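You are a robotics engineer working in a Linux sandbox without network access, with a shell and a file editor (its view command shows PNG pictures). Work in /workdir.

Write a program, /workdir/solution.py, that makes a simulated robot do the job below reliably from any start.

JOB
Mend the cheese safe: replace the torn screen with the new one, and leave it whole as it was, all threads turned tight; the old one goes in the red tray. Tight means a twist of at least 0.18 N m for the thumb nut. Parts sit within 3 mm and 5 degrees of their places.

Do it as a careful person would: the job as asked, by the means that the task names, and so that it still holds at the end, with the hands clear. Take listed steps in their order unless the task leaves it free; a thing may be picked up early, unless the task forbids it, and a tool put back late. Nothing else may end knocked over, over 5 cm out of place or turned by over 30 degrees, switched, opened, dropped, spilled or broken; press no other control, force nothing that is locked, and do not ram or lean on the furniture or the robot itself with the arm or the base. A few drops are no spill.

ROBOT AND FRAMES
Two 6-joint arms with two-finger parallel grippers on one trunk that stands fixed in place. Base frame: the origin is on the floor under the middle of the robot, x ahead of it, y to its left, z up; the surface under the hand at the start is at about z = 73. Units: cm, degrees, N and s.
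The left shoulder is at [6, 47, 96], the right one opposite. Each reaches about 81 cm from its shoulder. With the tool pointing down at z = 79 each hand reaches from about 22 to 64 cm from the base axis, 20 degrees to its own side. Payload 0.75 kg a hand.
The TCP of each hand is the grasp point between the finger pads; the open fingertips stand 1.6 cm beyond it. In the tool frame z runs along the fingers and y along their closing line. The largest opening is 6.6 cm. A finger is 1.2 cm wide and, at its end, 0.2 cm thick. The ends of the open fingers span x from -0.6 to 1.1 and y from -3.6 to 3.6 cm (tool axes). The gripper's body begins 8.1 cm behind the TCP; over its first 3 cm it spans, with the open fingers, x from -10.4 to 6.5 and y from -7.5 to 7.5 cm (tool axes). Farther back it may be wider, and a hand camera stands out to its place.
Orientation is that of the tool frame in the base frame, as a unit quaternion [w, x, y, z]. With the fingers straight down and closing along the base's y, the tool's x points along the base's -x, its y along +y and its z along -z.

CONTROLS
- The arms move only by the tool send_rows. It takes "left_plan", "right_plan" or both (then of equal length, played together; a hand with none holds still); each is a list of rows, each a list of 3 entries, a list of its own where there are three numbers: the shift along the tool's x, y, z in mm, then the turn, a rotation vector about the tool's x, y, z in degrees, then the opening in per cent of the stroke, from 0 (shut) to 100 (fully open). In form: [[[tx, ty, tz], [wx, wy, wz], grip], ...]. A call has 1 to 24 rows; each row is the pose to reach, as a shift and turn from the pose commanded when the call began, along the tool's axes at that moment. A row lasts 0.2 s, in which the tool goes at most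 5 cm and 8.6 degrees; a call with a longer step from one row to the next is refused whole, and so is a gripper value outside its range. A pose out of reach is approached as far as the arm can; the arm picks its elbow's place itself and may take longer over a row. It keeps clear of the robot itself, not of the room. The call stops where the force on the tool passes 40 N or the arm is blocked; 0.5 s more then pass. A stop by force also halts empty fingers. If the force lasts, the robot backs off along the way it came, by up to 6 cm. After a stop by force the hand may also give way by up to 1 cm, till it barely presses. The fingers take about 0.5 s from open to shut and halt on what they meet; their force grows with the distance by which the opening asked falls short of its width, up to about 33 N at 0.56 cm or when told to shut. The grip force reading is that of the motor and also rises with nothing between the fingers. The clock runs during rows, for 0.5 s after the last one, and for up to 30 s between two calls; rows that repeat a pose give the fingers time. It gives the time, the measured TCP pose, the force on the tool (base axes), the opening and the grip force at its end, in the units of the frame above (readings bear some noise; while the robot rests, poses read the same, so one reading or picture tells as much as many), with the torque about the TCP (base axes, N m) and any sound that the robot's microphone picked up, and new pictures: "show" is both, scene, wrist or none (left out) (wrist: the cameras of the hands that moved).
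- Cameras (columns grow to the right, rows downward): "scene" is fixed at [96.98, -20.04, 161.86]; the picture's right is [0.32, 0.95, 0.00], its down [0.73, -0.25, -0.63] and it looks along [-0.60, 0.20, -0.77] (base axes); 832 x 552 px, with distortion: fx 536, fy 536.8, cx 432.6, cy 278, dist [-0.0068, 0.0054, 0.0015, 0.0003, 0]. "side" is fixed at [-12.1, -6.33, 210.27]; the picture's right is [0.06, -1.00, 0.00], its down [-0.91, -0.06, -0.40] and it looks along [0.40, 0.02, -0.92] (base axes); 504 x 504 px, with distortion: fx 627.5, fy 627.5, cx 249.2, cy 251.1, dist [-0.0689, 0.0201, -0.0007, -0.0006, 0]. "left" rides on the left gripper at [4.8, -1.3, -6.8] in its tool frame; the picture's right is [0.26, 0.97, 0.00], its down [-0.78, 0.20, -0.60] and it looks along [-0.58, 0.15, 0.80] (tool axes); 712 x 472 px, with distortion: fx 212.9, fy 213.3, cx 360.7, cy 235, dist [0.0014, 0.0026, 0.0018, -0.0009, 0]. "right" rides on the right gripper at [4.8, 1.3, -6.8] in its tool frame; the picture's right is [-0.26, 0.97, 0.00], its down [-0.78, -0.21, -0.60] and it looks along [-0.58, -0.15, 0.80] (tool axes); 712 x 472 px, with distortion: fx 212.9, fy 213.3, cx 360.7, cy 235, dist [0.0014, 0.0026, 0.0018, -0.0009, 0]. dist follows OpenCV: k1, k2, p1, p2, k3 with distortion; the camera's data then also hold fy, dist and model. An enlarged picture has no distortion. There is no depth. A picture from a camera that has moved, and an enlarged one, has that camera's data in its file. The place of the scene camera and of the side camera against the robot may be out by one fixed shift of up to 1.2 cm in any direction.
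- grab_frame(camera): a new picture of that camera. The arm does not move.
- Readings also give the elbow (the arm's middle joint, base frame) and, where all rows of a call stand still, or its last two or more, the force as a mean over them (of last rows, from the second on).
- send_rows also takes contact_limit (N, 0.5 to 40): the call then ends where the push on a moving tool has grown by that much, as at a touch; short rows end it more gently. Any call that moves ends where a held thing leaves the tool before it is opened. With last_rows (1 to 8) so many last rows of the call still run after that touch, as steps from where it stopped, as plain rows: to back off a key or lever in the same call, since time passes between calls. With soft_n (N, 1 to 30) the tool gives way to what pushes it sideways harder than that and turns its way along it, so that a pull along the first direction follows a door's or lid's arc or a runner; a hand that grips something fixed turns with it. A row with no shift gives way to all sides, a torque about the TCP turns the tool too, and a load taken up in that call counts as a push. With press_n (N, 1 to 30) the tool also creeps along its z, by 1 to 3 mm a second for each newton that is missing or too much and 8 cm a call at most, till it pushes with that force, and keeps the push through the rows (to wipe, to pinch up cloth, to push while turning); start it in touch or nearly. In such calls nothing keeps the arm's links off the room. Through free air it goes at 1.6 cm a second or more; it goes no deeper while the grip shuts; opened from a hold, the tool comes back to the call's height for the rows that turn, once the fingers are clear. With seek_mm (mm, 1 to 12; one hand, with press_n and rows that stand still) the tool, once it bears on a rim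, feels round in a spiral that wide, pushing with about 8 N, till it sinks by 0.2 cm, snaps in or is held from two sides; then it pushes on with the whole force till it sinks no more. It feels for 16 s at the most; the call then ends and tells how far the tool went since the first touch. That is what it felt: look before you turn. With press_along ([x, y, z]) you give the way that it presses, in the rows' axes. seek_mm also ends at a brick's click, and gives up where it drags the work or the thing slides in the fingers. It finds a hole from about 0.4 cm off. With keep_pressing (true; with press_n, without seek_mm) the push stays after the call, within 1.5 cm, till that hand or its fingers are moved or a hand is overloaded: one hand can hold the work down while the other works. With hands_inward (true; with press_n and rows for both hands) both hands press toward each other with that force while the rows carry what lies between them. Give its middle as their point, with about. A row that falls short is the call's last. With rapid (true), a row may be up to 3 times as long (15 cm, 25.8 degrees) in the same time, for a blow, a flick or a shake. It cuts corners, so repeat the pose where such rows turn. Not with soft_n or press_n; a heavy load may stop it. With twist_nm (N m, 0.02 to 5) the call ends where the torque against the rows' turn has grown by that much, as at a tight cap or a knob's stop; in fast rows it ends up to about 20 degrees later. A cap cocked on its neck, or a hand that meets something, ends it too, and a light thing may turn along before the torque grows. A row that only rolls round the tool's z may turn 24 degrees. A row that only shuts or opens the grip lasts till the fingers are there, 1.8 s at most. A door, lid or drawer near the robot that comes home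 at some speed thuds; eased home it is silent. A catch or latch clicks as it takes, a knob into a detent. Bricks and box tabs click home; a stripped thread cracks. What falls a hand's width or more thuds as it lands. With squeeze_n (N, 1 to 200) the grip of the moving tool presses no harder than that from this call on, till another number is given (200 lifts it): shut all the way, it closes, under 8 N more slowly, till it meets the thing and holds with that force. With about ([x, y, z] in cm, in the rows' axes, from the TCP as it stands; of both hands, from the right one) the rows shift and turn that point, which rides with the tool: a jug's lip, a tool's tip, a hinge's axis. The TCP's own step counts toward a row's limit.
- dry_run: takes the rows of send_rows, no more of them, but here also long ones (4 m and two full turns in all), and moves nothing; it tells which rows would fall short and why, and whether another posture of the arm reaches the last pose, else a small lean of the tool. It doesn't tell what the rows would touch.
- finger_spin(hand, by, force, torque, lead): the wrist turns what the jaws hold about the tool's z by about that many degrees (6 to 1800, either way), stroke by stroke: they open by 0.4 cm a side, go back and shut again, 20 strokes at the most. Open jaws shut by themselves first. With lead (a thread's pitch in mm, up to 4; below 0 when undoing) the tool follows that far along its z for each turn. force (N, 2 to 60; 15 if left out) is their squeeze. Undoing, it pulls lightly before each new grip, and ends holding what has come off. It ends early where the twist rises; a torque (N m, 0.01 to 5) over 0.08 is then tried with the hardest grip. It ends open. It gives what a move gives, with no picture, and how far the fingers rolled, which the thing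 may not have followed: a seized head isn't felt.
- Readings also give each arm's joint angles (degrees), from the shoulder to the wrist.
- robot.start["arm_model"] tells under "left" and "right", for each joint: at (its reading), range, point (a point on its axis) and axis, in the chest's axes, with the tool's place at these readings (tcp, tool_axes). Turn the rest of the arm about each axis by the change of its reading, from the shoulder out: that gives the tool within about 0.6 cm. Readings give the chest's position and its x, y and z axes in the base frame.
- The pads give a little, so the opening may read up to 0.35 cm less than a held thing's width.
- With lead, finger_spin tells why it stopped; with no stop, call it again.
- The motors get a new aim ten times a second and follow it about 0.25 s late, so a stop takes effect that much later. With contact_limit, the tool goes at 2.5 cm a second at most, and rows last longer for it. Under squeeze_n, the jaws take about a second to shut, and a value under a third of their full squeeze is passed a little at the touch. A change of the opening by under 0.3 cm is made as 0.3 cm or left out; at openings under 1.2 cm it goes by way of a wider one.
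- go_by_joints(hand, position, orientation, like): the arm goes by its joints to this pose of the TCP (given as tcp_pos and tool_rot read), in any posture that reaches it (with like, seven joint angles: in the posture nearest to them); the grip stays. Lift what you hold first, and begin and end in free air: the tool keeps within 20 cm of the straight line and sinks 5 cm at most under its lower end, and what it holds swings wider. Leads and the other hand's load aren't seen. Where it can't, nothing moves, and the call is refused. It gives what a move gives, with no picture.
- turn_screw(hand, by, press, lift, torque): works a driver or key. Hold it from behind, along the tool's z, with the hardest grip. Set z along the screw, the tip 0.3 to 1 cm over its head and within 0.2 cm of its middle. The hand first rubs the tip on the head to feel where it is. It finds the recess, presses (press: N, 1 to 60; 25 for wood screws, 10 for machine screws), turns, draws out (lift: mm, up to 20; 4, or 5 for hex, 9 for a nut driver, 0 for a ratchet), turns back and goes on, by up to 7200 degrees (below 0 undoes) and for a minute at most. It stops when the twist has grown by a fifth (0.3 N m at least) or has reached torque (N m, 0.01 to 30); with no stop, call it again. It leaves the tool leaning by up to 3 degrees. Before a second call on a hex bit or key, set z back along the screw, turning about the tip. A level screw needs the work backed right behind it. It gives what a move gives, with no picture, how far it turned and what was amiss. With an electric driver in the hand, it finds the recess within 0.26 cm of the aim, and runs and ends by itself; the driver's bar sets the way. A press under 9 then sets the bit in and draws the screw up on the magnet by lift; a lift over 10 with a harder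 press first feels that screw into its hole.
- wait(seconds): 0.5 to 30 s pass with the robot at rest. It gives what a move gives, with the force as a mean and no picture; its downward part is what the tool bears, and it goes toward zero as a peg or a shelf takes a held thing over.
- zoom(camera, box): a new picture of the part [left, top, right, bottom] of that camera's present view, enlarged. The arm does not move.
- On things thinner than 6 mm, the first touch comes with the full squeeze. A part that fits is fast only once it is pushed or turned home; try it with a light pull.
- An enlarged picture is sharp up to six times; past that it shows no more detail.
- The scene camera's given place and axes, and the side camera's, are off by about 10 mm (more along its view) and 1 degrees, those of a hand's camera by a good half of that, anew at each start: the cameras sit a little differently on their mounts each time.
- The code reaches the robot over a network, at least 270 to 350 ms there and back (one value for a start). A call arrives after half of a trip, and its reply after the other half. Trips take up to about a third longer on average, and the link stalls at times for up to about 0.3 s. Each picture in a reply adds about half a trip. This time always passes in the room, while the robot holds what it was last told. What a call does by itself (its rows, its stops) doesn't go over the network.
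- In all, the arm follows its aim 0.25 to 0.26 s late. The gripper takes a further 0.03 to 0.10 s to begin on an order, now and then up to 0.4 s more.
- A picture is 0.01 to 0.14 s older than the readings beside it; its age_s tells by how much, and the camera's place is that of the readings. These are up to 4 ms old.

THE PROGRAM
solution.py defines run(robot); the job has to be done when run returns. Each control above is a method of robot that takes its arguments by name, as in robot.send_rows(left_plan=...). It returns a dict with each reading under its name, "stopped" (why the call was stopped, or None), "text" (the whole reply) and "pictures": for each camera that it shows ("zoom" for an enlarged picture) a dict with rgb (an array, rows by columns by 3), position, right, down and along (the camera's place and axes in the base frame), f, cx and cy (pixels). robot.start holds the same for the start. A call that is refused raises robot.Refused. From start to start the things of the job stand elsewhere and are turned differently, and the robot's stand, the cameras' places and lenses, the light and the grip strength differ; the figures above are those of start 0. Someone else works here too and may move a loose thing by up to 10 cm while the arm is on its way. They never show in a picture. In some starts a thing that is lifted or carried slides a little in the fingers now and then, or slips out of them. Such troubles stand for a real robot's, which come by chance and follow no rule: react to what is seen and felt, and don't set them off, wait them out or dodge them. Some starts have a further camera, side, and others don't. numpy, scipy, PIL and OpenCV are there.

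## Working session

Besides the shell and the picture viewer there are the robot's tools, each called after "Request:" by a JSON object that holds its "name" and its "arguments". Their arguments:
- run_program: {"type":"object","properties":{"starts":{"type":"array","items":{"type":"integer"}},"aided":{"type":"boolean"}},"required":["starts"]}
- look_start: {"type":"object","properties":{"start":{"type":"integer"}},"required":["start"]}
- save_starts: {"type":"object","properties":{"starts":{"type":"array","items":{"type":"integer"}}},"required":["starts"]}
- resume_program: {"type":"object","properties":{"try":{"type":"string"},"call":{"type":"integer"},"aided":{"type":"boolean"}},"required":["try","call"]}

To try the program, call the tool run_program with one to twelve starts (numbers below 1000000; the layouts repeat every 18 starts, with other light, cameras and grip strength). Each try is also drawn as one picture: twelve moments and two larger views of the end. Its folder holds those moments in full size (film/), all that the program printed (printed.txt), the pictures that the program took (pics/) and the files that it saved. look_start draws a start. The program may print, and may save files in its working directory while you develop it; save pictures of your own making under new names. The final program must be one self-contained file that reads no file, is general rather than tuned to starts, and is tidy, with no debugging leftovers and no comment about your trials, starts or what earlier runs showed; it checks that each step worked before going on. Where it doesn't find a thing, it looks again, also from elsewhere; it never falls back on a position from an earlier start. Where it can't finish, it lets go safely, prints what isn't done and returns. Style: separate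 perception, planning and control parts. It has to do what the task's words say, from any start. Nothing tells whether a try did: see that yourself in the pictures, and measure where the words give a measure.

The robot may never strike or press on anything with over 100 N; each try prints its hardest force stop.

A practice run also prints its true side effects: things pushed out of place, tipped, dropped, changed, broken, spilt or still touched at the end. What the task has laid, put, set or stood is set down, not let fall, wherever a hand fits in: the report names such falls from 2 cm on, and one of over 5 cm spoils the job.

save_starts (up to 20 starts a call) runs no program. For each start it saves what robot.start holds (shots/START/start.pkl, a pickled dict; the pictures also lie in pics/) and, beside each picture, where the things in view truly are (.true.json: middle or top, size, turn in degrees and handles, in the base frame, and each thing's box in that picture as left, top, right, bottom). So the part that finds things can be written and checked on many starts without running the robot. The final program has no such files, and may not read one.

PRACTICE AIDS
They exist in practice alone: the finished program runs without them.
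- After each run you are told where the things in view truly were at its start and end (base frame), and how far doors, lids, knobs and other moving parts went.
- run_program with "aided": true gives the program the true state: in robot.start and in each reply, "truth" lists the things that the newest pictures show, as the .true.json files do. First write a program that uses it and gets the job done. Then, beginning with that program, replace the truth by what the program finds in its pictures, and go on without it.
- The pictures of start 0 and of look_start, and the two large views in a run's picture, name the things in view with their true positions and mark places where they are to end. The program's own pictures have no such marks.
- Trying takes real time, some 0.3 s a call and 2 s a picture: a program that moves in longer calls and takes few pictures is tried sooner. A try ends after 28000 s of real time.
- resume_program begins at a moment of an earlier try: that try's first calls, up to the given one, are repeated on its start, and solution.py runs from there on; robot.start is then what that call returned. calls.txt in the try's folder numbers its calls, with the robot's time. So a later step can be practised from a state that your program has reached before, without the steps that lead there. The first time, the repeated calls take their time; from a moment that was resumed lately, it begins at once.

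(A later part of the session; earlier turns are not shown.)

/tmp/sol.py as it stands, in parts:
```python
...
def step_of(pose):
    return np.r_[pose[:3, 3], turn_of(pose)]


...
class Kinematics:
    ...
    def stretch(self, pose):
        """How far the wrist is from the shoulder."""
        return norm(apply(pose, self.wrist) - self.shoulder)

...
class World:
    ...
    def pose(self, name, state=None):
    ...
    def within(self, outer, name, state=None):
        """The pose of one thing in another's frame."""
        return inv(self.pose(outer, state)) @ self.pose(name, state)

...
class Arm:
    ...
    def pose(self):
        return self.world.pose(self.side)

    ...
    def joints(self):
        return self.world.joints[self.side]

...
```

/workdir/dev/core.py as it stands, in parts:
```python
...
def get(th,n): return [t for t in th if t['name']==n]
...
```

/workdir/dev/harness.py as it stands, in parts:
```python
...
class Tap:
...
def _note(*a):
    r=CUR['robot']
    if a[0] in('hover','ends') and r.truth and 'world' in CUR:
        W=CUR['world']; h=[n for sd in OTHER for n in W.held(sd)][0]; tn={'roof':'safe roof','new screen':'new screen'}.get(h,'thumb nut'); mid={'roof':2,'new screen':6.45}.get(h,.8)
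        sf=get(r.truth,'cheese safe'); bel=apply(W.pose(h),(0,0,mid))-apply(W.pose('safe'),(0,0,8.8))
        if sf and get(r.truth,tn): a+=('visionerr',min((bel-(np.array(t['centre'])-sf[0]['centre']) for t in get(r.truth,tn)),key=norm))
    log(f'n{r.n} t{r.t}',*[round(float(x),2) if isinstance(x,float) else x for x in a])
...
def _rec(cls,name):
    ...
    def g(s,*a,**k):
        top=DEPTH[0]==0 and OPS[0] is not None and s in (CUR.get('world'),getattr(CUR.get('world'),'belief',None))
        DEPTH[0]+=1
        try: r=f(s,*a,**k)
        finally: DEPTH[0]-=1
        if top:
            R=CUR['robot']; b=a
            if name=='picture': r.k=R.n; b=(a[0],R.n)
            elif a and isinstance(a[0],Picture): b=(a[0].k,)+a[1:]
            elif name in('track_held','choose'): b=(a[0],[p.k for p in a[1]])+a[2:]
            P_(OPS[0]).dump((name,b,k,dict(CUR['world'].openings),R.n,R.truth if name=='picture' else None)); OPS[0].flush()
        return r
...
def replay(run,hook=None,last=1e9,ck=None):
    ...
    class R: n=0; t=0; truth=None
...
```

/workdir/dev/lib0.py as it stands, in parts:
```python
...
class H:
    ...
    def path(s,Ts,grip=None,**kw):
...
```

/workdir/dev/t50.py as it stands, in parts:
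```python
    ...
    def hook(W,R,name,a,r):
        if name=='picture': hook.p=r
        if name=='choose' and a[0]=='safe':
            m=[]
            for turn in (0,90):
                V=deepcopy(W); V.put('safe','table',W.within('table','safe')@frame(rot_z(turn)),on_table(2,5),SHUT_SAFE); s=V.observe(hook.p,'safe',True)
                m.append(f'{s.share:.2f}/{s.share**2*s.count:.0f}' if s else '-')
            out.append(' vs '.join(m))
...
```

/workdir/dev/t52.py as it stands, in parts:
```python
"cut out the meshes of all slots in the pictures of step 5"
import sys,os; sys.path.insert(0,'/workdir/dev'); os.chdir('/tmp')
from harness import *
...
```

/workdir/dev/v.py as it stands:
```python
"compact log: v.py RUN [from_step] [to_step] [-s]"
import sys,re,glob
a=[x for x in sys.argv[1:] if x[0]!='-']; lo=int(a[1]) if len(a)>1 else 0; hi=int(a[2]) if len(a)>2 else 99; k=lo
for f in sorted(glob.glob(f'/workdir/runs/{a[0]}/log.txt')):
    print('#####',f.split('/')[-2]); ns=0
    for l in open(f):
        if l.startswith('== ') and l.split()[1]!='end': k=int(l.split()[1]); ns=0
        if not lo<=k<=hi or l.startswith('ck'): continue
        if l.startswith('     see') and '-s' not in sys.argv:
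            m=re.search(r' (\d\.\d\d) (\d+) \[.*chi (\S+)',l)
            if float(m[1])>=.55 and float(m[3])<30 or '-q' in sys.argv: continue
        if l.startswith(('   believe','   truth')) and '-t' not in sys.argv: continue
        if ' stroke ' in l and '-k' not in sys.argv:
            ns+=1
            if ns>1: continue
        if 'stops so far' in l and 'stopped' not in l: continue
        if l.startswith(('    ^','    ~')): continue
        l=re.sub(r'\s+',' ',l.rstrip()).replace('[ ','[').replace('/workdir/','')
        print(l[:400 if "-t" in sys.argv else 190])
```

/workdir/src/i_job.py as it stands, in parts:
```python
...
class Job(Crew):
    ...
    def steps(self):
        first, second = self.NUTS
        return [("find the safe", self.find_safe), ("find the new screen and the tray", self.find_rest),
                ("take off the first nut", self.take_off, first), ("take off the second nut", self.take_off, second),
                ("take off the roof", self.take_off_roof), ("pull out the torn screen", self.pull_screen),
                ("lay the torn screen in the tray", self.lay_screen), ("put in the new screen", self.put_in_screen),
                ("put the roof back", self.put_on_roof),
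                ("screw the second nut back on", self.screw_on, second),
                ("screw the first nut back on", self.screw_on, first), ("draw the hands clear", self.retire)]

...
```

```bash
cd /workdir && python dev/v.py 037_start205 7 7 -q | cut -c1-125 | sed 's/new screen //' | awk '/ felt /{f=$4" "$5" "$6; next} {print f" | "$0; f=""}' | cut -c1-130 | head -75; for f in runs/03[67]*/log.txt; do echo -n "$(echo $f | sed 's/.*start//; s/.log.txt//'):$(grep -c 'felt new' $f)/$(grep -c 'felt roof' $f)/$(grep -c 'felt second' $f)/$(grep -c 'felt first' $f)/$(grep -c ' nip ' $f) "; done
```

```text
 | ##### 037_start205
 | == 7 put in the n335 t760.6 real 1863
 | n335 t760.6 hold left [0. 1.06 12.51 122.05 122.05 -10.68]
 | n348 t781.8 grasp left 0.58 32.9
0 False 0.6 | n370 t813.3 ends [-0.13 0.3 0.87 -0.05 0.27 1.71] visionerr [0. 0.07 0.03]
0 False 0.3 | n373 t822.2 ends [-0.1 0.11 0.03 -0.05 0.05 1.33] visionerr [-0.04 -0.11 0.1 ]
0 False -0.1 | n376 t830.9 ends [-0.02 0.31 -0.17 0.02 0.28 0.69] visionerr [-0. 0.01 0.1 ]
0 False -0.35 | n379 t839.6 ends [-0.04 0.21 -0.11 -0.04 0.17 0.93] visionerr [0. 0.11 0.04]
0 False -0.55 | n382 t848.4 ends [0.04 0.34 -0.38 0.01 0.29 0.77] visionerr [-0.04 0.03 0.13]
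0 True 0.3 | n385 t857.2 ends [0.02 0.29 -1.01 0.01 0.22 0.39] visionerr [0.03 -0.04 0.1 ]
0 True -0.1 | n388 t866.1 ends [-0.05 0.28 -0.82 0.01 0.26 0.04] visionerr [0. -0.05 0.05]
0 True -0.35 | n391 t873.5 ends [-0.03 0.18 -0.53 0.02 0.17 -0.1 ] visionerr [0.05 -0.01 0.03]
0 True -0.55 | n394 t880.5 ends [-0.02 0.17 -0.45 0.04 0.17 -0.13] visionerr [0.02 0.01 0.06]
0 True 0.6 | n397 t887.6 ends [-0.05 0.15 -0.53 -0.14 0.09 0.71] visionerr [0.04 0.03 0.02]
0 True 0.3 | n400 t894.6 ends [0.04 -0.06 -0.08 0. -0.09 0.84] visionerr [0.01 0.06 0.02]
0 False 0.3 | n403 t901.8 ends [0.06 0.38 -0.04 0.04 0.32 1.16] visionerr [-0.03 0.02 0.08]
0 False -0.1 | n406 t910.6 ends [-0.02 0.2 0.16 -0.11 0.16 1.18] visionerr [-0.02 -0.01 0. ]
0 False -0.35 | n409 t917.7 ends [0.04 0.03 -0.23 0.13 -0.01 0.83] visionerr [0.02 -0.01 0.03]
0 False -0.55 | n412 t924.8 ends [0.02 0.43 -0.49 -0.06 0.38 0.67] visionerr [-0.01 -0.03 0.02]
0 True 0.3 | n415 t933.6 ends [-0.02 0.35 -0.59 -0.02 0.3 0.47] visionerr [0.01 0.04 0.07]
0 True -0.1 | n418 t940.7 ends [0.05 0.16 -0.71 0.11 0.14 0.08] visionerr [-0.04 0.01 0.03]
0 True -0.35 | n421 t947.8 ends [0. 0.28 -0.66 0.07 0.26 0.01] visionerr [-0.01 0.06 0.01]
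0 True -0.55 | n424 t954.8 ends [-0.01 0.18 -0.38 -0. 0.18 -0.14] visionerr [-0. 0.04 0.09]
0 True 0.6 | n427 t961.9 ends [-0.06 0.09 -0.47 -0.04 0.04 0.73] visionerr [0.02 0. 0.06]
0 True 0.3 | n430 t968.9 ends [0.06 0.22 -0.57 0.03 0.17 0.57] visionerr [0.04 0.09 0.03]
0 True -0.1 | n433 t976.0 ends [-0.05 0.13 -0.55 -0.01 0.11 0.16] visionerr [-0.01 0.06 0.05]
0 True -0.35 | n436 t983.0 ends [0.06 0.15 -0.46 0.07 0.14 -0.03] visionerr [0.01 0.05 0.1 ]
0 True -0.55 | n439 t990.2 ends [-0.03 0.2 -0.42 -0.09 0.2 -0.1 ] visionerr [0.01 0.01 0.08]
0 True 0.6 | n442 t997.2 ends [-0.04 0.07 -0.55 -0.09 0.01 0.72] visionerr [-0.01 0.03 0.1 ]
0 True 0.3 | n445 t1004.2 ends [-0.02 0.27 -0.56 -0. 0.22 0.55] visionerr [-0.03 0.02 0.02]
0 True -0.1 | n448 t1011.4 ends [0.03 0.24 -0.59 0.03 0.22 0.16] visionerr [0.04 0.08 0.03]
0 True -0.35 | n451 t1018.5 ends [0. 0.13 -0.36 0.06 0.12 -0.03] visionerr [-0.01 -0.04 0.06]
0 True -0.55 | n454 t1025.6 ends [0.05 0.22 -0.39 0.09 0.22 -0.06] visionerr [-0.03 -0.06 0.03]
0 True 0.6 | n457 t1032.8 ends [-0.03 0.21 -0.39 -0.13 0.14 0.92] visionerr [0.05 -0.07 0.09]
0 True 0.3 | n460 t1039.9 ends [-0.05 0.27 -0.57 -0.03 0.22 0.6 ] visionerr [0.04 -0.03 0.04]
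0 True -0.1 | n463 t1047.0 ends [0.01 0.32 -0.72 0.08 0.29 0.17] visionerr [0.03 -0.03 0.06]
0 True -0.35 | n466 t1054.0 ends [0.05 0.2 -0.61 -0.09 0.19 -0.06] visionerr [-0.03 -0.09 0.01]
0 True -0.55 | n469 t1061.0 ends [-0.04 0.25 -0.42 0.02 0.24 -0.01] visionerr [0.02 0.01 0.03]
0 True 0.6 | n472 t1068.0 ends [0.06 0.23 -0.27 0.06 0.17 1. ] visionerr [-0.03 0.03 0.09]
0 True 0.3 | n475 t1075.1 ends [-0.04 0.29 -0.54 0. 0.23 0.71] visionerr [0.06 -0.05 0.01]
0 True -0.1 | n478 t1082.2 ends [-0.05 0.24 -0.66 -0.07 0.21 0.18] visionerr [-0.03 -0.02 0.1 ]
0 True -0.35 | n481 t1089.2 ends [0.04 0.28 -0.5 0.07 0.27 0.05] visionerr [-0. 0. 0.02]
0 True -0.55 | n484 t1096.3 ends [0.04 0.26 -0.35 -0.09 0.26 0.02] visionerr [0.01 -0.07 0.08]
0 True 0.6 | n487 t1103.3 ends [-0.1 0.75 -0.34 0.01 0.63 1.49] visionerr [-0. -0.02 0.07]
0 False 0.6 | n490 t1110.3 ends [0.14 0.2 0.61 0.04 0.15 1.75] visionerr [0.06 0.05 0.01]
0 False 0.3 | n493 t1117.4 ends [0.06 0.28 0.2 0.12 0.23 1.35] visionerr [0.06 -0.07 -0. ]
0 False -0.1 | n496 t1124.5 ends [-0.06 0.19 0.1 -0.04 0.15 1.11] visionerr [0.04 -0.04 0.04]
0 False -0.35 | n499 t1131.6 ends [0.1 0.17 -0.11 0.06 0.13 0.99] visionerr [-0.02 -0.05 0.07]
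0 False -0.55 | n502 t1138.7 ends [-0.02 0.31 -0.66 -0.06 0.26 0.51] visionerr [0.03 -0. 0.05]
 | n502 t1138.7 SETBACK Trouble('the would not go into its place')
 | n521 t1178.5 grasp right 0.58 33.4
1 False 0.6 | n548 t1230.0 ends [-0.09 -0.2 1.72 -0.13 -0.24 0.65] visionerr [0.05 -0.06 0.12]
1 False 0.3 | n551 t1237.1 ends [0.19 -0.13 1.33 0.17 -0.18 0.22] visionerr [0.06 -0.03 0.11]
1 False -0.1 | n554 t1244.1 ends [-0.07 -0.1 0.68 -0.01 -0.13 -0.29] visionerr [0.07 -0.12 0.13]
1 True 0.3 | n557 t1251.2 ends [-0.1 -0.02 0.44 -0.01 -0.05 -0.49] visionerr [0.08 -0.09 0.11]
1 True -0.1 | n560 t1258.2 ends [-0.07 0.04 -0.1 -0.01 0.03 -0.68] visionerr [0.09 -0.12 0.16]
1 True -0.35 | n563 t1265.2 ends [0.04 0.04 -0.4 0.02 0.04 -0.62] visionerr [0.01 -0.18 0.14]
 | n566 t1269.2 pushed 9.29 [0.04 0.12 9.46 -0.21 0.05 -0.01] [2.6 1.5 4. ]
 | n569 t1273.2 pushed 6.1 [0.03 0.28 6.1 1.08 -0.04 -0.73] [2.1 0.4 4.5]
 | n572 t1277.2 pushed 2.9 [0.03 0.12 2.86 0.99 0.09 -0.82] [1. 2.4 4.9]
 | n575 t1281.2 pushed -0.3 [0.02 0.09 0.04 0.33 0.25 0.25] [-0.8 0. 5.8]
 | n578 t1287.6 seated [0.04 -0.01 0.19 0. 0. 0. ]
180:9/8/5/4/27 181:7/9/4/5/13 182:6/13/4/4/10 183:12/13/4/5/24 184:8/7/4/4/12 185:8/7/4/5/10 186:8/8/4/8/8 188:7/8/4/4/14 190:8/8/4/5/14 191:6/7/4/4/15 194:8/8/4/4/8 196:0/0/0/0/0 198:26/7/4/3/17 201:8/9/4/4/18 202:8/8/5/5/14 205:51/8/4/5/13 207:13/7/4/5/12 208:8/8/5/5/10 210:8/8/4/5/12 211:9/8/4/4/15 212:0/0/0/0/0 213:8/18/5/4/10 214:23/6/5/4/11 215:7/13/5/4/9 
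```

```bash
cd /workdir && cat > dev/t54.py <<'EOF'
"in-hand pose and hand pose on the safe while fitting"
import sys,os; sys.path.insert(0,'/workdir/dev'); os.chdir('/tmp')
from harness import *
import harness; harness.SAVE[0]=False
run,ck,lo,hi=sys.argv[1],sys.argv[2],int(sys.argv[3]),int(sys.argv[4])
def hook(W,R,name,a,r):
    if name=='track_held' and R.n>=lo:
        n=a[0]; sd=W.things[n].parent; ih=inv(PADS)@W.within(sd,n)
        if not hasattr(hook,'i'): hook.i=ih
        S=W.pose('safe')@SLOTS[0]; h=inv(S)@W.pose(sd)@PADS; sf=get(R.truth,'cheese safe'); ns=get(R.truth,n)
        print(R.n,'inhand',step_of(ih@inv(hook.i))[[0,2,4]],'hand',h[:3,3],'str',round(W.arms[sd].stretch(W.pose(sd)),1),[f'{s.share:.2f}' if s else '-' for s in r],sf and sf[0]['centre'],sf and sf[0]['yaw'],W.joints[sd].round(1))
replay(run,hook,last=hi,ck=ck)
EOF
python dev/t54.py 037_start205 7 365 460 | cut -c1-190
```

```text
367 inhand [-0. -0.  0.] hand [-0.19  1.29 25.91] str 56.5 ['0.72', '0.80'] [42.8, 3.6, 81.8] -67.0 [56.  30.8 53.2  3.8 85.5 -7.4]
370 inhand [ 0.18  0.   -0.96] hand [-0.11  0.56 25.92] str 58.6 ['0.63', '0.66'] [42.8, 3.6, 81.8] -67.0 [56.4 38.1 40.   3.1 95.6 -7.4]
373 inhand [-0.04 -0.04 -0.08] hand [-0.07  0.19 25.26] str 59.0 ['-', '0.86'] [42.8, 3.6, 81.8] -67.0 [56.6 40.7 36.6  2.8 97.5 -7.1]
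376 inhand [ 0.19 -0.04 -1.2 ] hand [ 0.02  0.53 24.85] str 58.4 ['0.59', '0.69'] [42.8, 3.6, 81.8] -67.0 [56.3 38.2 42.   3.2 94.  -7.4]
379 inhand [ 0.21 -0.01 -1.26] hand [-0.1   0.26 25.03] str 58.9 ['0.58', '0.65'] [42.8, 3.6, 81.8] -67.0 [56.7 40.3 37.7  2.5 96.8 -6.9]
382 inhand [ 0.18 -0.01 -1.07] hand [ 0.03  0.33 24.82] str 58.9 ['0.61', '0.75'] [42.8, 3.6, 81.8] -67.0 [56.4 40.3 38.1  2.8 96.7 -7. ]
385 inhand [ 0.   -0.01  0.99] hand [ 0.04  0.23 24.29] str 58.4 ['0.61', '0.87'] [42.8, 3.6, 81.8] -67.0 [56.4 39.  41.5  2.9 93.6 -7. ]
388 inhand [-0.   -0.02  2.27] hand [-0.14  0.71 24.2 ] str 56.7 ['0.68', '0.86'] [42.8, 3.6, 81.8] -67.0 [56.4 33.2 52.2  3.1 85.2 -7.1]
391 inhand [ 0.01 -0.02  3.18] hand [ 0.02  0.96 24.26] str 55.6 ['0.77', '0.87'] [42.8, 3.6, 81.8] -67.0 [55.7 30.2 57.4  4.4 80.5 -7.7]
394 inhand [ 0.01 -0.02  4.56] hand [-0.03  1.06 24.28] str 54.9 ['0.78', '0.87'] [42.8, 3.6, 81.8] -66.0 [55.8 28.2 60.9  4.3 77.  -7.8]
397 inhand [ 0.02 -0.01  4.72] hand [-0.1   0.21 24.7 ] str 57.1 ['0.77', '0.87'] [42.8, 3.6, 81.8] -66.0 [56.3 34.1 49.7  3.7 86.  -6.7]
400 inhand [ 0.01 -0.03  5.02] hand [ 0.11  0.29 24.97] str 56.6 ['0.78', '0.84'] [42.8, 3.6, 81.8] -66.0 [55.8 32.3 52.4  4.3 83.5 -7.4]
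403 inhand [ 0.01 -0.02  4.99] hand [ 0.05  0.48 25.16] str 56.9 ['0.60', '0.87'] [42.8, 3.6, 81.8] -66.0 [56.  33.  50.7  3.8 85.7 -7.3]
406 inhand [ 0.01 -0.02  4.81] hand [-0.12  0.46 25.27] str 56.8 ['0.78', '0.81'] [42.8, 3.6, 81.8] -66.0 [56.2 32.4 51.7  3.7 84.7 -6.9]
409 inhand [ 0.02 -0.01  4.86] hand [ 0.11  0.26 24.9 ] str 56.9 ['0.77', '0.84'] [42.8, 3.6, 81.8] -66.0 [55.9 33.  51.2  4.  84.7 -7.8]
412 inhand [ 0.01 -0.02  4.75] hand [-0.    0.58 24.69] str 56.7 ['0.64', '0.83'] [42.8, 3.6, 81.8] -66.0 [56.1 32.6 52.3  3.8 84.5 -7. ]
415 inhand [ 0.01 -0.03  5.07] hand [ 0.01  0.57 24.53] str 56.3 ['0.72', '0.86'] [42.8, 3.6, 81.8] -66.0 [56.  31.9 53.9  4.  82.9 -7.4]
418 inhand [ 0.02 -0.04  6.6 ] hand [ 0.    0.63 24.26] str 55.2 ['0.76', '0.87'] [42.8, 3.6, 81.8] -66.0 [55.9 29.1 59.4  4.3 77.5 -7.8]
421 inhand [ 0.02 -0.03  8.39] hand [ 0.03  0.85 24.25] str 54.2 ['0.75', '0.86'] [42.8, 3.6, 81.8] -66.0 [55.6 26.8 63.6  5.  73.5 -8.2]
424 inhand [ 0.04 -0.03  9.21] hand [-0.03  1.1  24.31] str 53.1 ['0.75', '0.84'] [42.8, 3.6, 81.8] -66.0 [55.4 24.2 68.3  5.6 68.9 -8.4]
427 inhand [ 0.04 -0.03  9.29] hand [-0.02  0.16 24.73] str 55.5 ['0.77', '0.86'] [42.8, 3.6, 81.8] -66.0 [55.8 29.6 57.8  4.8 77.7 -7.7]
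430 inhand [ 0.04 -0.04 10.32] hand [ 0.07  0.34 24.59] str 54.9 ['0.73', '0.87'] [42.8, 3.6, 81.8] -66.0 [55.7 28.  60.9  4.9 74.9 -7.8]
433 inhand [ 0.04 -0.03 11.25] hand [-0.07  0.65 24.39] str 53.5 ['0.76', '0.89'] [42.8, 3.6, 81.8] -66.0 [55.6 25.  66.8  5.3 69.4 -8.2]
436 inhand [ 0.05 -0.02 12.17] hand [ 0.03  0.9  24.34] str 52.5 ['0.72', '0.88'] [42.8, 3.6, 81.8] -66.0 [55.3 23.  70.5  6.  65.7 -8.7]
439 inhand [ 0.05 -0.02 13.48] hand [-0.    1.05 24.32] str 51.8 ['0.75', '0.80'] [42.8, 3.6, 81.8] -66.0 [55.  21.5 73.4  6.8 62.6 -9.3]
442 inhand [ 0.05 -0.04 13.65] hand [-0.12  0.07 24.68] str 54.1 ['0.76', '0.87'] [42.8, 3.6, 81.8] -66.0 [55.8 26.3 64.1  5.1 70.8 -7.8]
445 inhand [ 0.05 -0.03 14.4 ] hand [ 0.03  0.41 24.6 ] str 53.3 ['0.77', '0.87'] [42.8, 3.6, 81.8] -66.0 [55.3 24.6 67.4  6.  67.9 -8.8]
448 inhand [ 0.05 -0.02 15.4 ] hand [ 0.05  0.7  24.39] str 52.1 ['0.76', '0.89'] [42.8, 3.6, 81.8] -66.0 [55.  22.1 72.2  6.7 63.  -9.4]
451 inhand [ 0.05 -0.02 15.94] hand [ 0.03  0.96 24.39] str 51.0 ['0.78', '0.86'] [42.8, 3.5, 81.8] -66.0 [ 55.   20.   76.1   7.1  59.  -10. ]
454 inhand [ 0.04 -0.02 17.13] hand [ 0.03  1.06 24.37] str 50.5 ['0.77', '0.88'] [42.8, 3.5, 81.8] -66.0 [54.9 19.1 77.9  7.4 56.9 -9.9]
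457 inhand [ 0.05 -0.02 17.56] hand [-0.1   0.18 24.88] str 52.8 ['0.79', '0.83'] [42.8, 3.5, 81.8] -66.0 [55.5 23.2 69.6  6.1 64.7 -8.3]
460 inhand [ 0.05 -0.03 18.65] hand [-0.04  0.37 24.63] str 52.0 ['0.80', '0.86'] [42.8, 3.5, 81.8] -66.0 [55.2 21.8 72.8  6.9 61.3 -9.4]
```

```bash
cd /workdir && for s in 037_start214 037_start207 036_start183; do python dev/v.py $s 7 7 -q | grep " felt \| ends " | cut -c1-125 | sed 's/new screen //' | awk '/ felt /{f=$4" "$5" "$6; next} {$1="";$2="";$3="";print f" |"$0; f=""}' | sed 's/visionerr.*//' | grep True | tr '\n' ';' | sed 's/True //g'; echo; echo; done; python dev/v.py 037_start198 7 7 -s | sed -n '20,75p' | grep -v " felt " | cut -c1-100 | awk 'NR<42'
```

```text
0 0.3 |   [0.02 0.17 -0.6 0.02 0.13 0.46] ;0 -0.1 |   [-0.01 0.24 -0.88 -0.09 0.22 -0.03] ;0 -0.35 |   [0.03 0.16 -0.65 0.05 0.15 -0.13] ;0 -0.55 |   [-0.01 0.11 -0.37 0.04 0.11 -0.21] ;0 0.6 |   [-0.02 0.02 -0.66 -0.03 -0.04 0.6 ] ;0 0.3 |   [0. 0.25 -0.4 0.09 0.22 0.62] ;0 -0.1 |   [0.01 0.05 -0.57 -0.04 0.03 0.05] ;0 -0.35 |   [-0.07 0.28 -0.64 -0.02 0.27 0.01] ;0 -0.55 |   [-0.02 0.09 -0.4 0.04 0.09 -0.23] ;0 0.6 |   [-0.08 0.07 -0.65 -0.08 0.01 0.63] ;0 0.3 |   [0.04 0.86 -0.07 -0.01 0.79 1.31] ;0 0.3 |   [0.02 0.05 -0.64 0.06 0.02 0.35] ;0 -0.1 |   [0.03 0.26 -0.83 0.09 0.23 0.04] ;0 -0.35 |   [-0.08 0.19 -0.62 -0.05 0.18 -0.07] ;0 -0.55 |   [0.06 0.07 -0.46 0.04 0.07 -0.31] ;

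0 0.3 |   [-0.28 -0.27 0.01 -0.13 -0.29 0.74] ;0 0.3 |   [-0.05 0.13 -0.52 -0.07 0.09 0.43] ;0 -0.1 |   [-0.06 0.25 -0.74 -0.04 0.22 0.05] ;0 -0.35 |   [0.06 0.25 -0.51 0.16 0.24 0.11] ;0 -0.55 |   [-0.05 0.11 -0.6 -0.06 0.1 -0.31] ;

1 0.3 |   [0.05 -0.01 0.33 0.03 -0.04 -0.59] ;1 -0.1 |   [0.09 -0.05 -0.08 0.03 -0.07 -0.72] ;1 -0.35 |   [-0.03 -0.08 -0.3 -0.06 -0.08 -0.72] ;

 see 359 left new screen 0.41 123 [-0.02 0.17 -0.05 0.81 -0.65 0.5 ] chi 12.8
 see 360 scene new screen 0.87 104 [-0.01 1.82 -0.42 9.82 -0.23 0.17] chi 16.8
 see 359 left new screen 0.55 124 [-0.07 -1.7 0.59 -8.34 0.28 0.72] chi 17.6
 see 360 scene new screen 0.88 109 [-0.17 -0.54 -0.19 -1.95 0.34 -0.5 ] chi 9.1
 see 359 left new screen 0.59 183 [0.02 -0.51 0.12 -2.52 -0.72 0.69] chi 11.6
 see 360 scene new screen 0.39 54 [0.37 1.97 -0.71 9.57 -0.59 -0.02] chi 51.0
 see 359 left new screen 0.47 111 [-0.09 -2.56 0.72 -12.67 0.84 1.03] chi 34.8
 see 360 scene new screen 0.80 110 [-0.32 -3.52 1.05 -17.87 0.79 -0.16] chi 59.2
 see 359 left new screen 0.47 126 [0.02 -0.09 0.06 -0.8 -0.65 0.63] chi 9.3
 see 360 scene new screen 0.55 82 [0.48 4.15 -0.76 20.94 -2.05 -0.14] chi 80.0
 see 359 left new screen 0.17 25 [-0.09 -0.38 -0.04 -1.84 0.2 0.19] chi 2.4
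 see 360 scene new screen 0.67 89 [-0.79 -4.07 1.32 -21.26 2.29 -0.72] chi 102.3
 see 359 left new screen 0.38 109 [0.03 0.04 0.04 -0.07 -0.57 0.72] chi 7.2
 see 360 scene new screen 0.15 21 [0.47 0.4 -0.01 0.96 -1.1 1.07] chi 9.8
 see 359 left new screen 0.64 68 [-0.18 -0.29 -0.02 -1.25 0.27 0.78] chi 11.5
 see 360 scene new screen 0.14 17 [-0.35 -0.82 0.31 -1.68 0.02 -0.84] chi 16.4
 see 359 left new screen 0.24 66 [0.02 0.1 0.02 0.32 -0.39 0.9 ] chi 5.5
 see 360 scene new screen 0.11 16 [0.36 -0.47 0.4 -2.44 -0.73 -0.3 ] chi 7.3
 see 359 left new screen 0.50 65 [-0.21 -0.13 0.02 -0.48 0.44 0.69] chi 10.4
 see 360 scene new screen 0.11 10 [-0.31 -0.32 0.26 -1.15 0.18 -0.54] chi 8.1
 see 362 left new screen 0.66 157 [-0.05 0.5 -0.04 2.47 -0.52 0.35] chi 12.9
 see 363 scene new screen 0.92 142 [-0.25 -0.59 -0.38 -3.19 0.64 -0.14] chi 20.2
 see 365 left new screen 0.57 156 [-0.04 -0.28 0.11 -0.72 0.11 0.07] chi 1.4
 see 366 scene new screen 0.90 130 [-0.03 -0.09 0.08 -0.23 -0.02 -0.04] chi 0.8
 see 365 left new screen 0.63 167 [-0.04 -0.12 0.2 0.1 0.03 0.21] chi 1.4
 see 366 scene new screen 0.91 135 [-0.02 -0.23 0.01 -0.78 0.04 -0.15] chi 2.1
 see 365 left new screen 0.55 154 [-0.04 0.81 -0.12 4.51 0.03 0.18] chi 4.2
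 see 366 scene new screen 0.91 136 [-0.05 0.01 0.06 0.16 -0. -0.09] chi 0.7
 see 365 left new screen 0.59 162 [-0.04 -1.39 0.4 -6.47 0.11 0.08] chi 9.2
 see 366 scene new screen 0.90 129 [-0.03 -0.15 0.01 -0.42 0.01 -0.08] chi 1.0
 see 365 left new screen 0.46 140 [-0.03 0.11 -0.02 0.45 -0.7 0.15] chi 13.6
 see 366 scene new screen 0.90 133 [-0.11 2.05 -0.11 10.34 0. 0.07] chi 19.9
 see 365 left new screen 0.59 162 [-0.04 -2.59 0.75 -12.63 0.16 0.05] chi 31.9
 see 366 scene new screen 0.90 127 [-0.01 -0.15 -0.1 -0.37 0.02 -0.08] chi 1.9
 see 365 left new screen 0.64 193 [-0.03 -0.2 0.04 -1.01 -0.69 0.09] chi 13.0
 see 366 scene new screen 0.85 128 [-0.04 3.71 -0.18 16.92 0.07 -0.2 ] chi 99.4
 see 365 left new screen 0.53 120 [-0.05 -0.39 -0.04 -2.27 -0.57 0.43] chi 15.5
 see 366 scene new screen 0.88 133 [-0.07 -3.59 1.26 -17.92 0.3 0.09] chi 81.2
 see 365 left new screen 0.49 132 [-0.01 -0.12 0.04 -0.85 -0.57 0.38] chi 8.1
 see 366 scene new screen 0.83 119 [-0.23 5.83 0.26 26.5 -0.12 0.02] chi 167.4
 see 365 left new screen 0.79 116 [-0.07 0.1 0.01 0.39 -0.44 0.53] chi 13.0
```

```bash
cd /workdir && cat dev/t45.py; python dev/t54.py 037_start198 7 355 392 | cut -c1-150; ls runs/037_start198/dbg_03[5-8]* | tr '\n' ' ' | sed 's/runs.037_start198.//g'
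```

```text
"replay one step, drawing overlays into /tmp/ov and logging"
import sys,os; sys.path.insert(0,'/workdir/dev'); os.makedirs('/tmp/ov',exist_ok=True); os.chdir('/tmp/ov'); os.system('rm -f /tmp/ov/*')
from harness import *
replay(sys.argv[1],last=int(sys.argv[3]),ck=sys.argv[2])
360 inhand [0. 0. 0.] hand [24.76 10.33 12.61] str 59.5 ['0.80', '0.87'] [45.3, 12.6, 81.8] -84.0 [ 17.   56.8  32.6  15.3  86.6 -82.1]
363 inhand [ 0.21  0.25 -0.58] hand [24.64 10.35 16.3 ] str 58.8 ['0.66', '0.92'] [45.3, 12.6, 81.8] -84.0 [ 10.1  54.3  38.9  38.3  85.8 -90.8]
366 inhand [ 0.06  0.22 -1.4 ] hand [-1.74  1.64 27.49] str 47.6 ['0.57', '0.90'] [45.3, 12.6, 81.8] -84.0 [ 44.    7.5  87.9  10.5  68.2 -45.7]
369 inhand [ 0.04  0.25 -1.67] hand [-1.73  1.7  27.42] str 47.5 ['0.57', '0.89'] [45.3, 12.6, 81.8] -84.0 [ 44.    7.5  88.1  10.5  68.2 -45.8]
373 inhand [ 0.05 -0.46 -0.89] hand [-1.69  1.62 27.37] str 47.5 ['0.85', '0.84'] [45.3, 12.6, 81.8] -84.0 [ 44.    7.6  88.1  10.6  68.3 -45.8]
376 inhand [-0.   -0.52 -1.07] hand [-1.74  1.69 25.06] str 46.5 ['0.86', '0.66'] [45.3, 12.6, 81.8] -84.0 [ 44.    8.5  91.2  11.   65.  -47.3]
379 inhand [ 0.03 -0.49 -0.4 ] hand [ 0.27  1.63 24.99] str 47.8 ['0.85', '0.60'] [45.3, 12.6, 81.8] -84.0 [ 42.1  11.4  87.3  11.3  66.8 -48.7]
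382 inhand [ 0.09 -0.41  0.49] hand [ 0.24  0.92 25.08] str 49.2 ['0.85', '0.68'] [45.3, 12.6, 81.8] -84.0 [ 44.1  13.8  82.9   7.5  70.3 -45. ]
385 inhand [ 0.08 -0.38  0.01] hand [ 0.12  0.97 24.73] str 48.7 ['0.82', '0.65'] [45.3, 12.6, 81.8] -84.0 [ 44.1  13.3  84.5   8.   68.8 -45.3]
388 inhand [ 0.14 -0.33 -0.37] hand [ 0.26  0.96 24.58] str 48.8 ['0.67', '0.71'] [45.3, 12.6, 81.8] -84.0 [ 44.   13.7  84.2   7.7  68.8 -45.7]
391 inhand [ 0.1  -0.21 -2.9 ] hand [ 0.24  0.97 24.38] str 48.9 ['0.70', '0.70'] [45.3, 12.6, 81.8] -84.0 [ 44.2  14.1  83.9   7.1  69.2 -45. ]
dbg_0350_left.jpg dbg_0352_left.jpg dbg_0356_left.jpg dbg_0359_left.jpg dbg_0360_scene.jpg dbg_0362_left.jpg dbg_0363_scene.jpg dbg_0365_left.jpg dbg_0366_scene.jpg dbg_0368_left.jpg dbg_0369_right.jpg dbg_0372_left.jpg dbg_0373_right.jpg dbg_0375_left.jpg dbg_0376_right.jpg dbg_0378_left.jpg dbg_0379_right.jpg dbg_0381_left.jpg dbg_0382_right.jpg dbg_0384_left.jpg dbg_0385_right.jpg dbg_0387_left.jpg dbg_0388_right.jpg 
```

```bash
cd /workdir && ls -la && wc -l src/* && cat dev/build.py && cat dev/stub.py
```

```text
total 48
drwxr-xr-x   9 agent agent 4096 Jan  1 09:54 .
drwxr-xr-x  22 root  root  4096 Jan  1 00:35 ..
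drwxr-xr-x  14 agent agent 4096 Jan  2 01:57 bak
drwxr-xr-x   3 agent agent 4096 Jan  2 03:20 dev
-rw-r--r--   1 agent agent  580 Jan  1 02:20 mont.py
drwxr-xr-x   2 agent agent 4096 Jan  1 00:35 pics
drwxr-xr-x 146 agent agent 4096 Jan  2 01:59 runs
drwxr-xr-x  40 agent agent 4096 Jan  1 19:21 shots
-rw-r--r--   1 agent agent  100 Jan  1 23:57 solution.py
drwxr-xr-x   2 agent agent 4096 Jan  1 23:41 src
drwxr-xr-x   3 agent agent 4096 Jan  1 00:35 start0
-rw-r--r--   1 agent agent  729 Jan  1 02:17 tab.py
   188 src/a_geometry.py
   197 src/b_shapes.py
   233 src/c_picture.py
   284 src/d_world.py
   102 src/e_search.py
   443 src/f_plan.py
   171 src/g_control.py
   282 src/h_crew.py
   576 src/i_job.py
  2476 total
"build the single-file program: build.py OUT"
import sys,glob,re,ast,builtins,collections
text='\n\n\n'.join(open(f).read().strip('\n') for f in sorted(glob.glob('/workdir/src/[a-z]_*.py')))+'\n'
lines=[l for l in text.split('\n') if not re.match(r'\s*(TRACE|SEEN|NOTE)\(',l)]
text='\n'.join(lines); assert not re.search(r'\b(TRACE|SEEN|NOTE)\b',text)
tree=ast.parse(text); uses=collections.Counter(); defs=set()
for n in ast.walk(tree):
    if isinstance(n,ast.Name): (uses.update([n.id]) if isinstance(n.ctx,ast.Load) else defs.add(n.id))
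    elif isinstance(n,ast.Attribute): (uses.update([n.attr]) if isinstance(n.ctx,ast.Load) else defs.add(n.attr))
    elif isinstance(n,(ast.FunctionDef,ast.ClassDef)): defs.add(n.name)
    elif isinstance(n,ast.arg): defs.add(n.arg)
    elif isinstance(n,ast.alias): defs.add(n.asname or n.name)
    elif isinstance(n,ast.ExceptHandler) and n.name: defs.add(n.name)
print('unused',sorted(d for d in defs if not uses[d] and not d.startswith('_')))
print('undefined',sorted({n.id for n in ast.walk(tree) if isinstance(n,ast.Name)}-defs-set(dir(builtins))))
own={n.attr for n in ast.walk(tree) if isinstance(n,ast.Attribute) and (isinstance(n.value,ast.Name) and n.value.id in('self','world','arm','giver','taker','helper') or isinstance(n.value,ast.Attribute) and n.value.attr in('plan','world','belief'))}
print('unknown attrs',sorted(own-defs))
for f in ast.walk(tree):
    if isinstance(f,ast.FunctionDef):
        st={n.id for n in ast.walk(f) if isinstance(n,ast.Name) and isinstance(n.ctx,ast.Store)}|{a.arg for a in f.args.args}; ld={n.id for n in ast.walk(f) if isinstance(n,ast.Name) and isinstance(n.ctx,ast.Load)}
        if st-ld-{'_','self'}: print('unused local',f.name,st-ld-{'_','self'})
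print('long',[i+1 for i,l in enumerate(lines) if len(l)>120],'lines',len(lines))
open(sys.argv[1],'w').write(text)
import sys; sys.path.insert(0,'/workdir/dev')
from harness import *
def run(robot):
    auto(robot)
```

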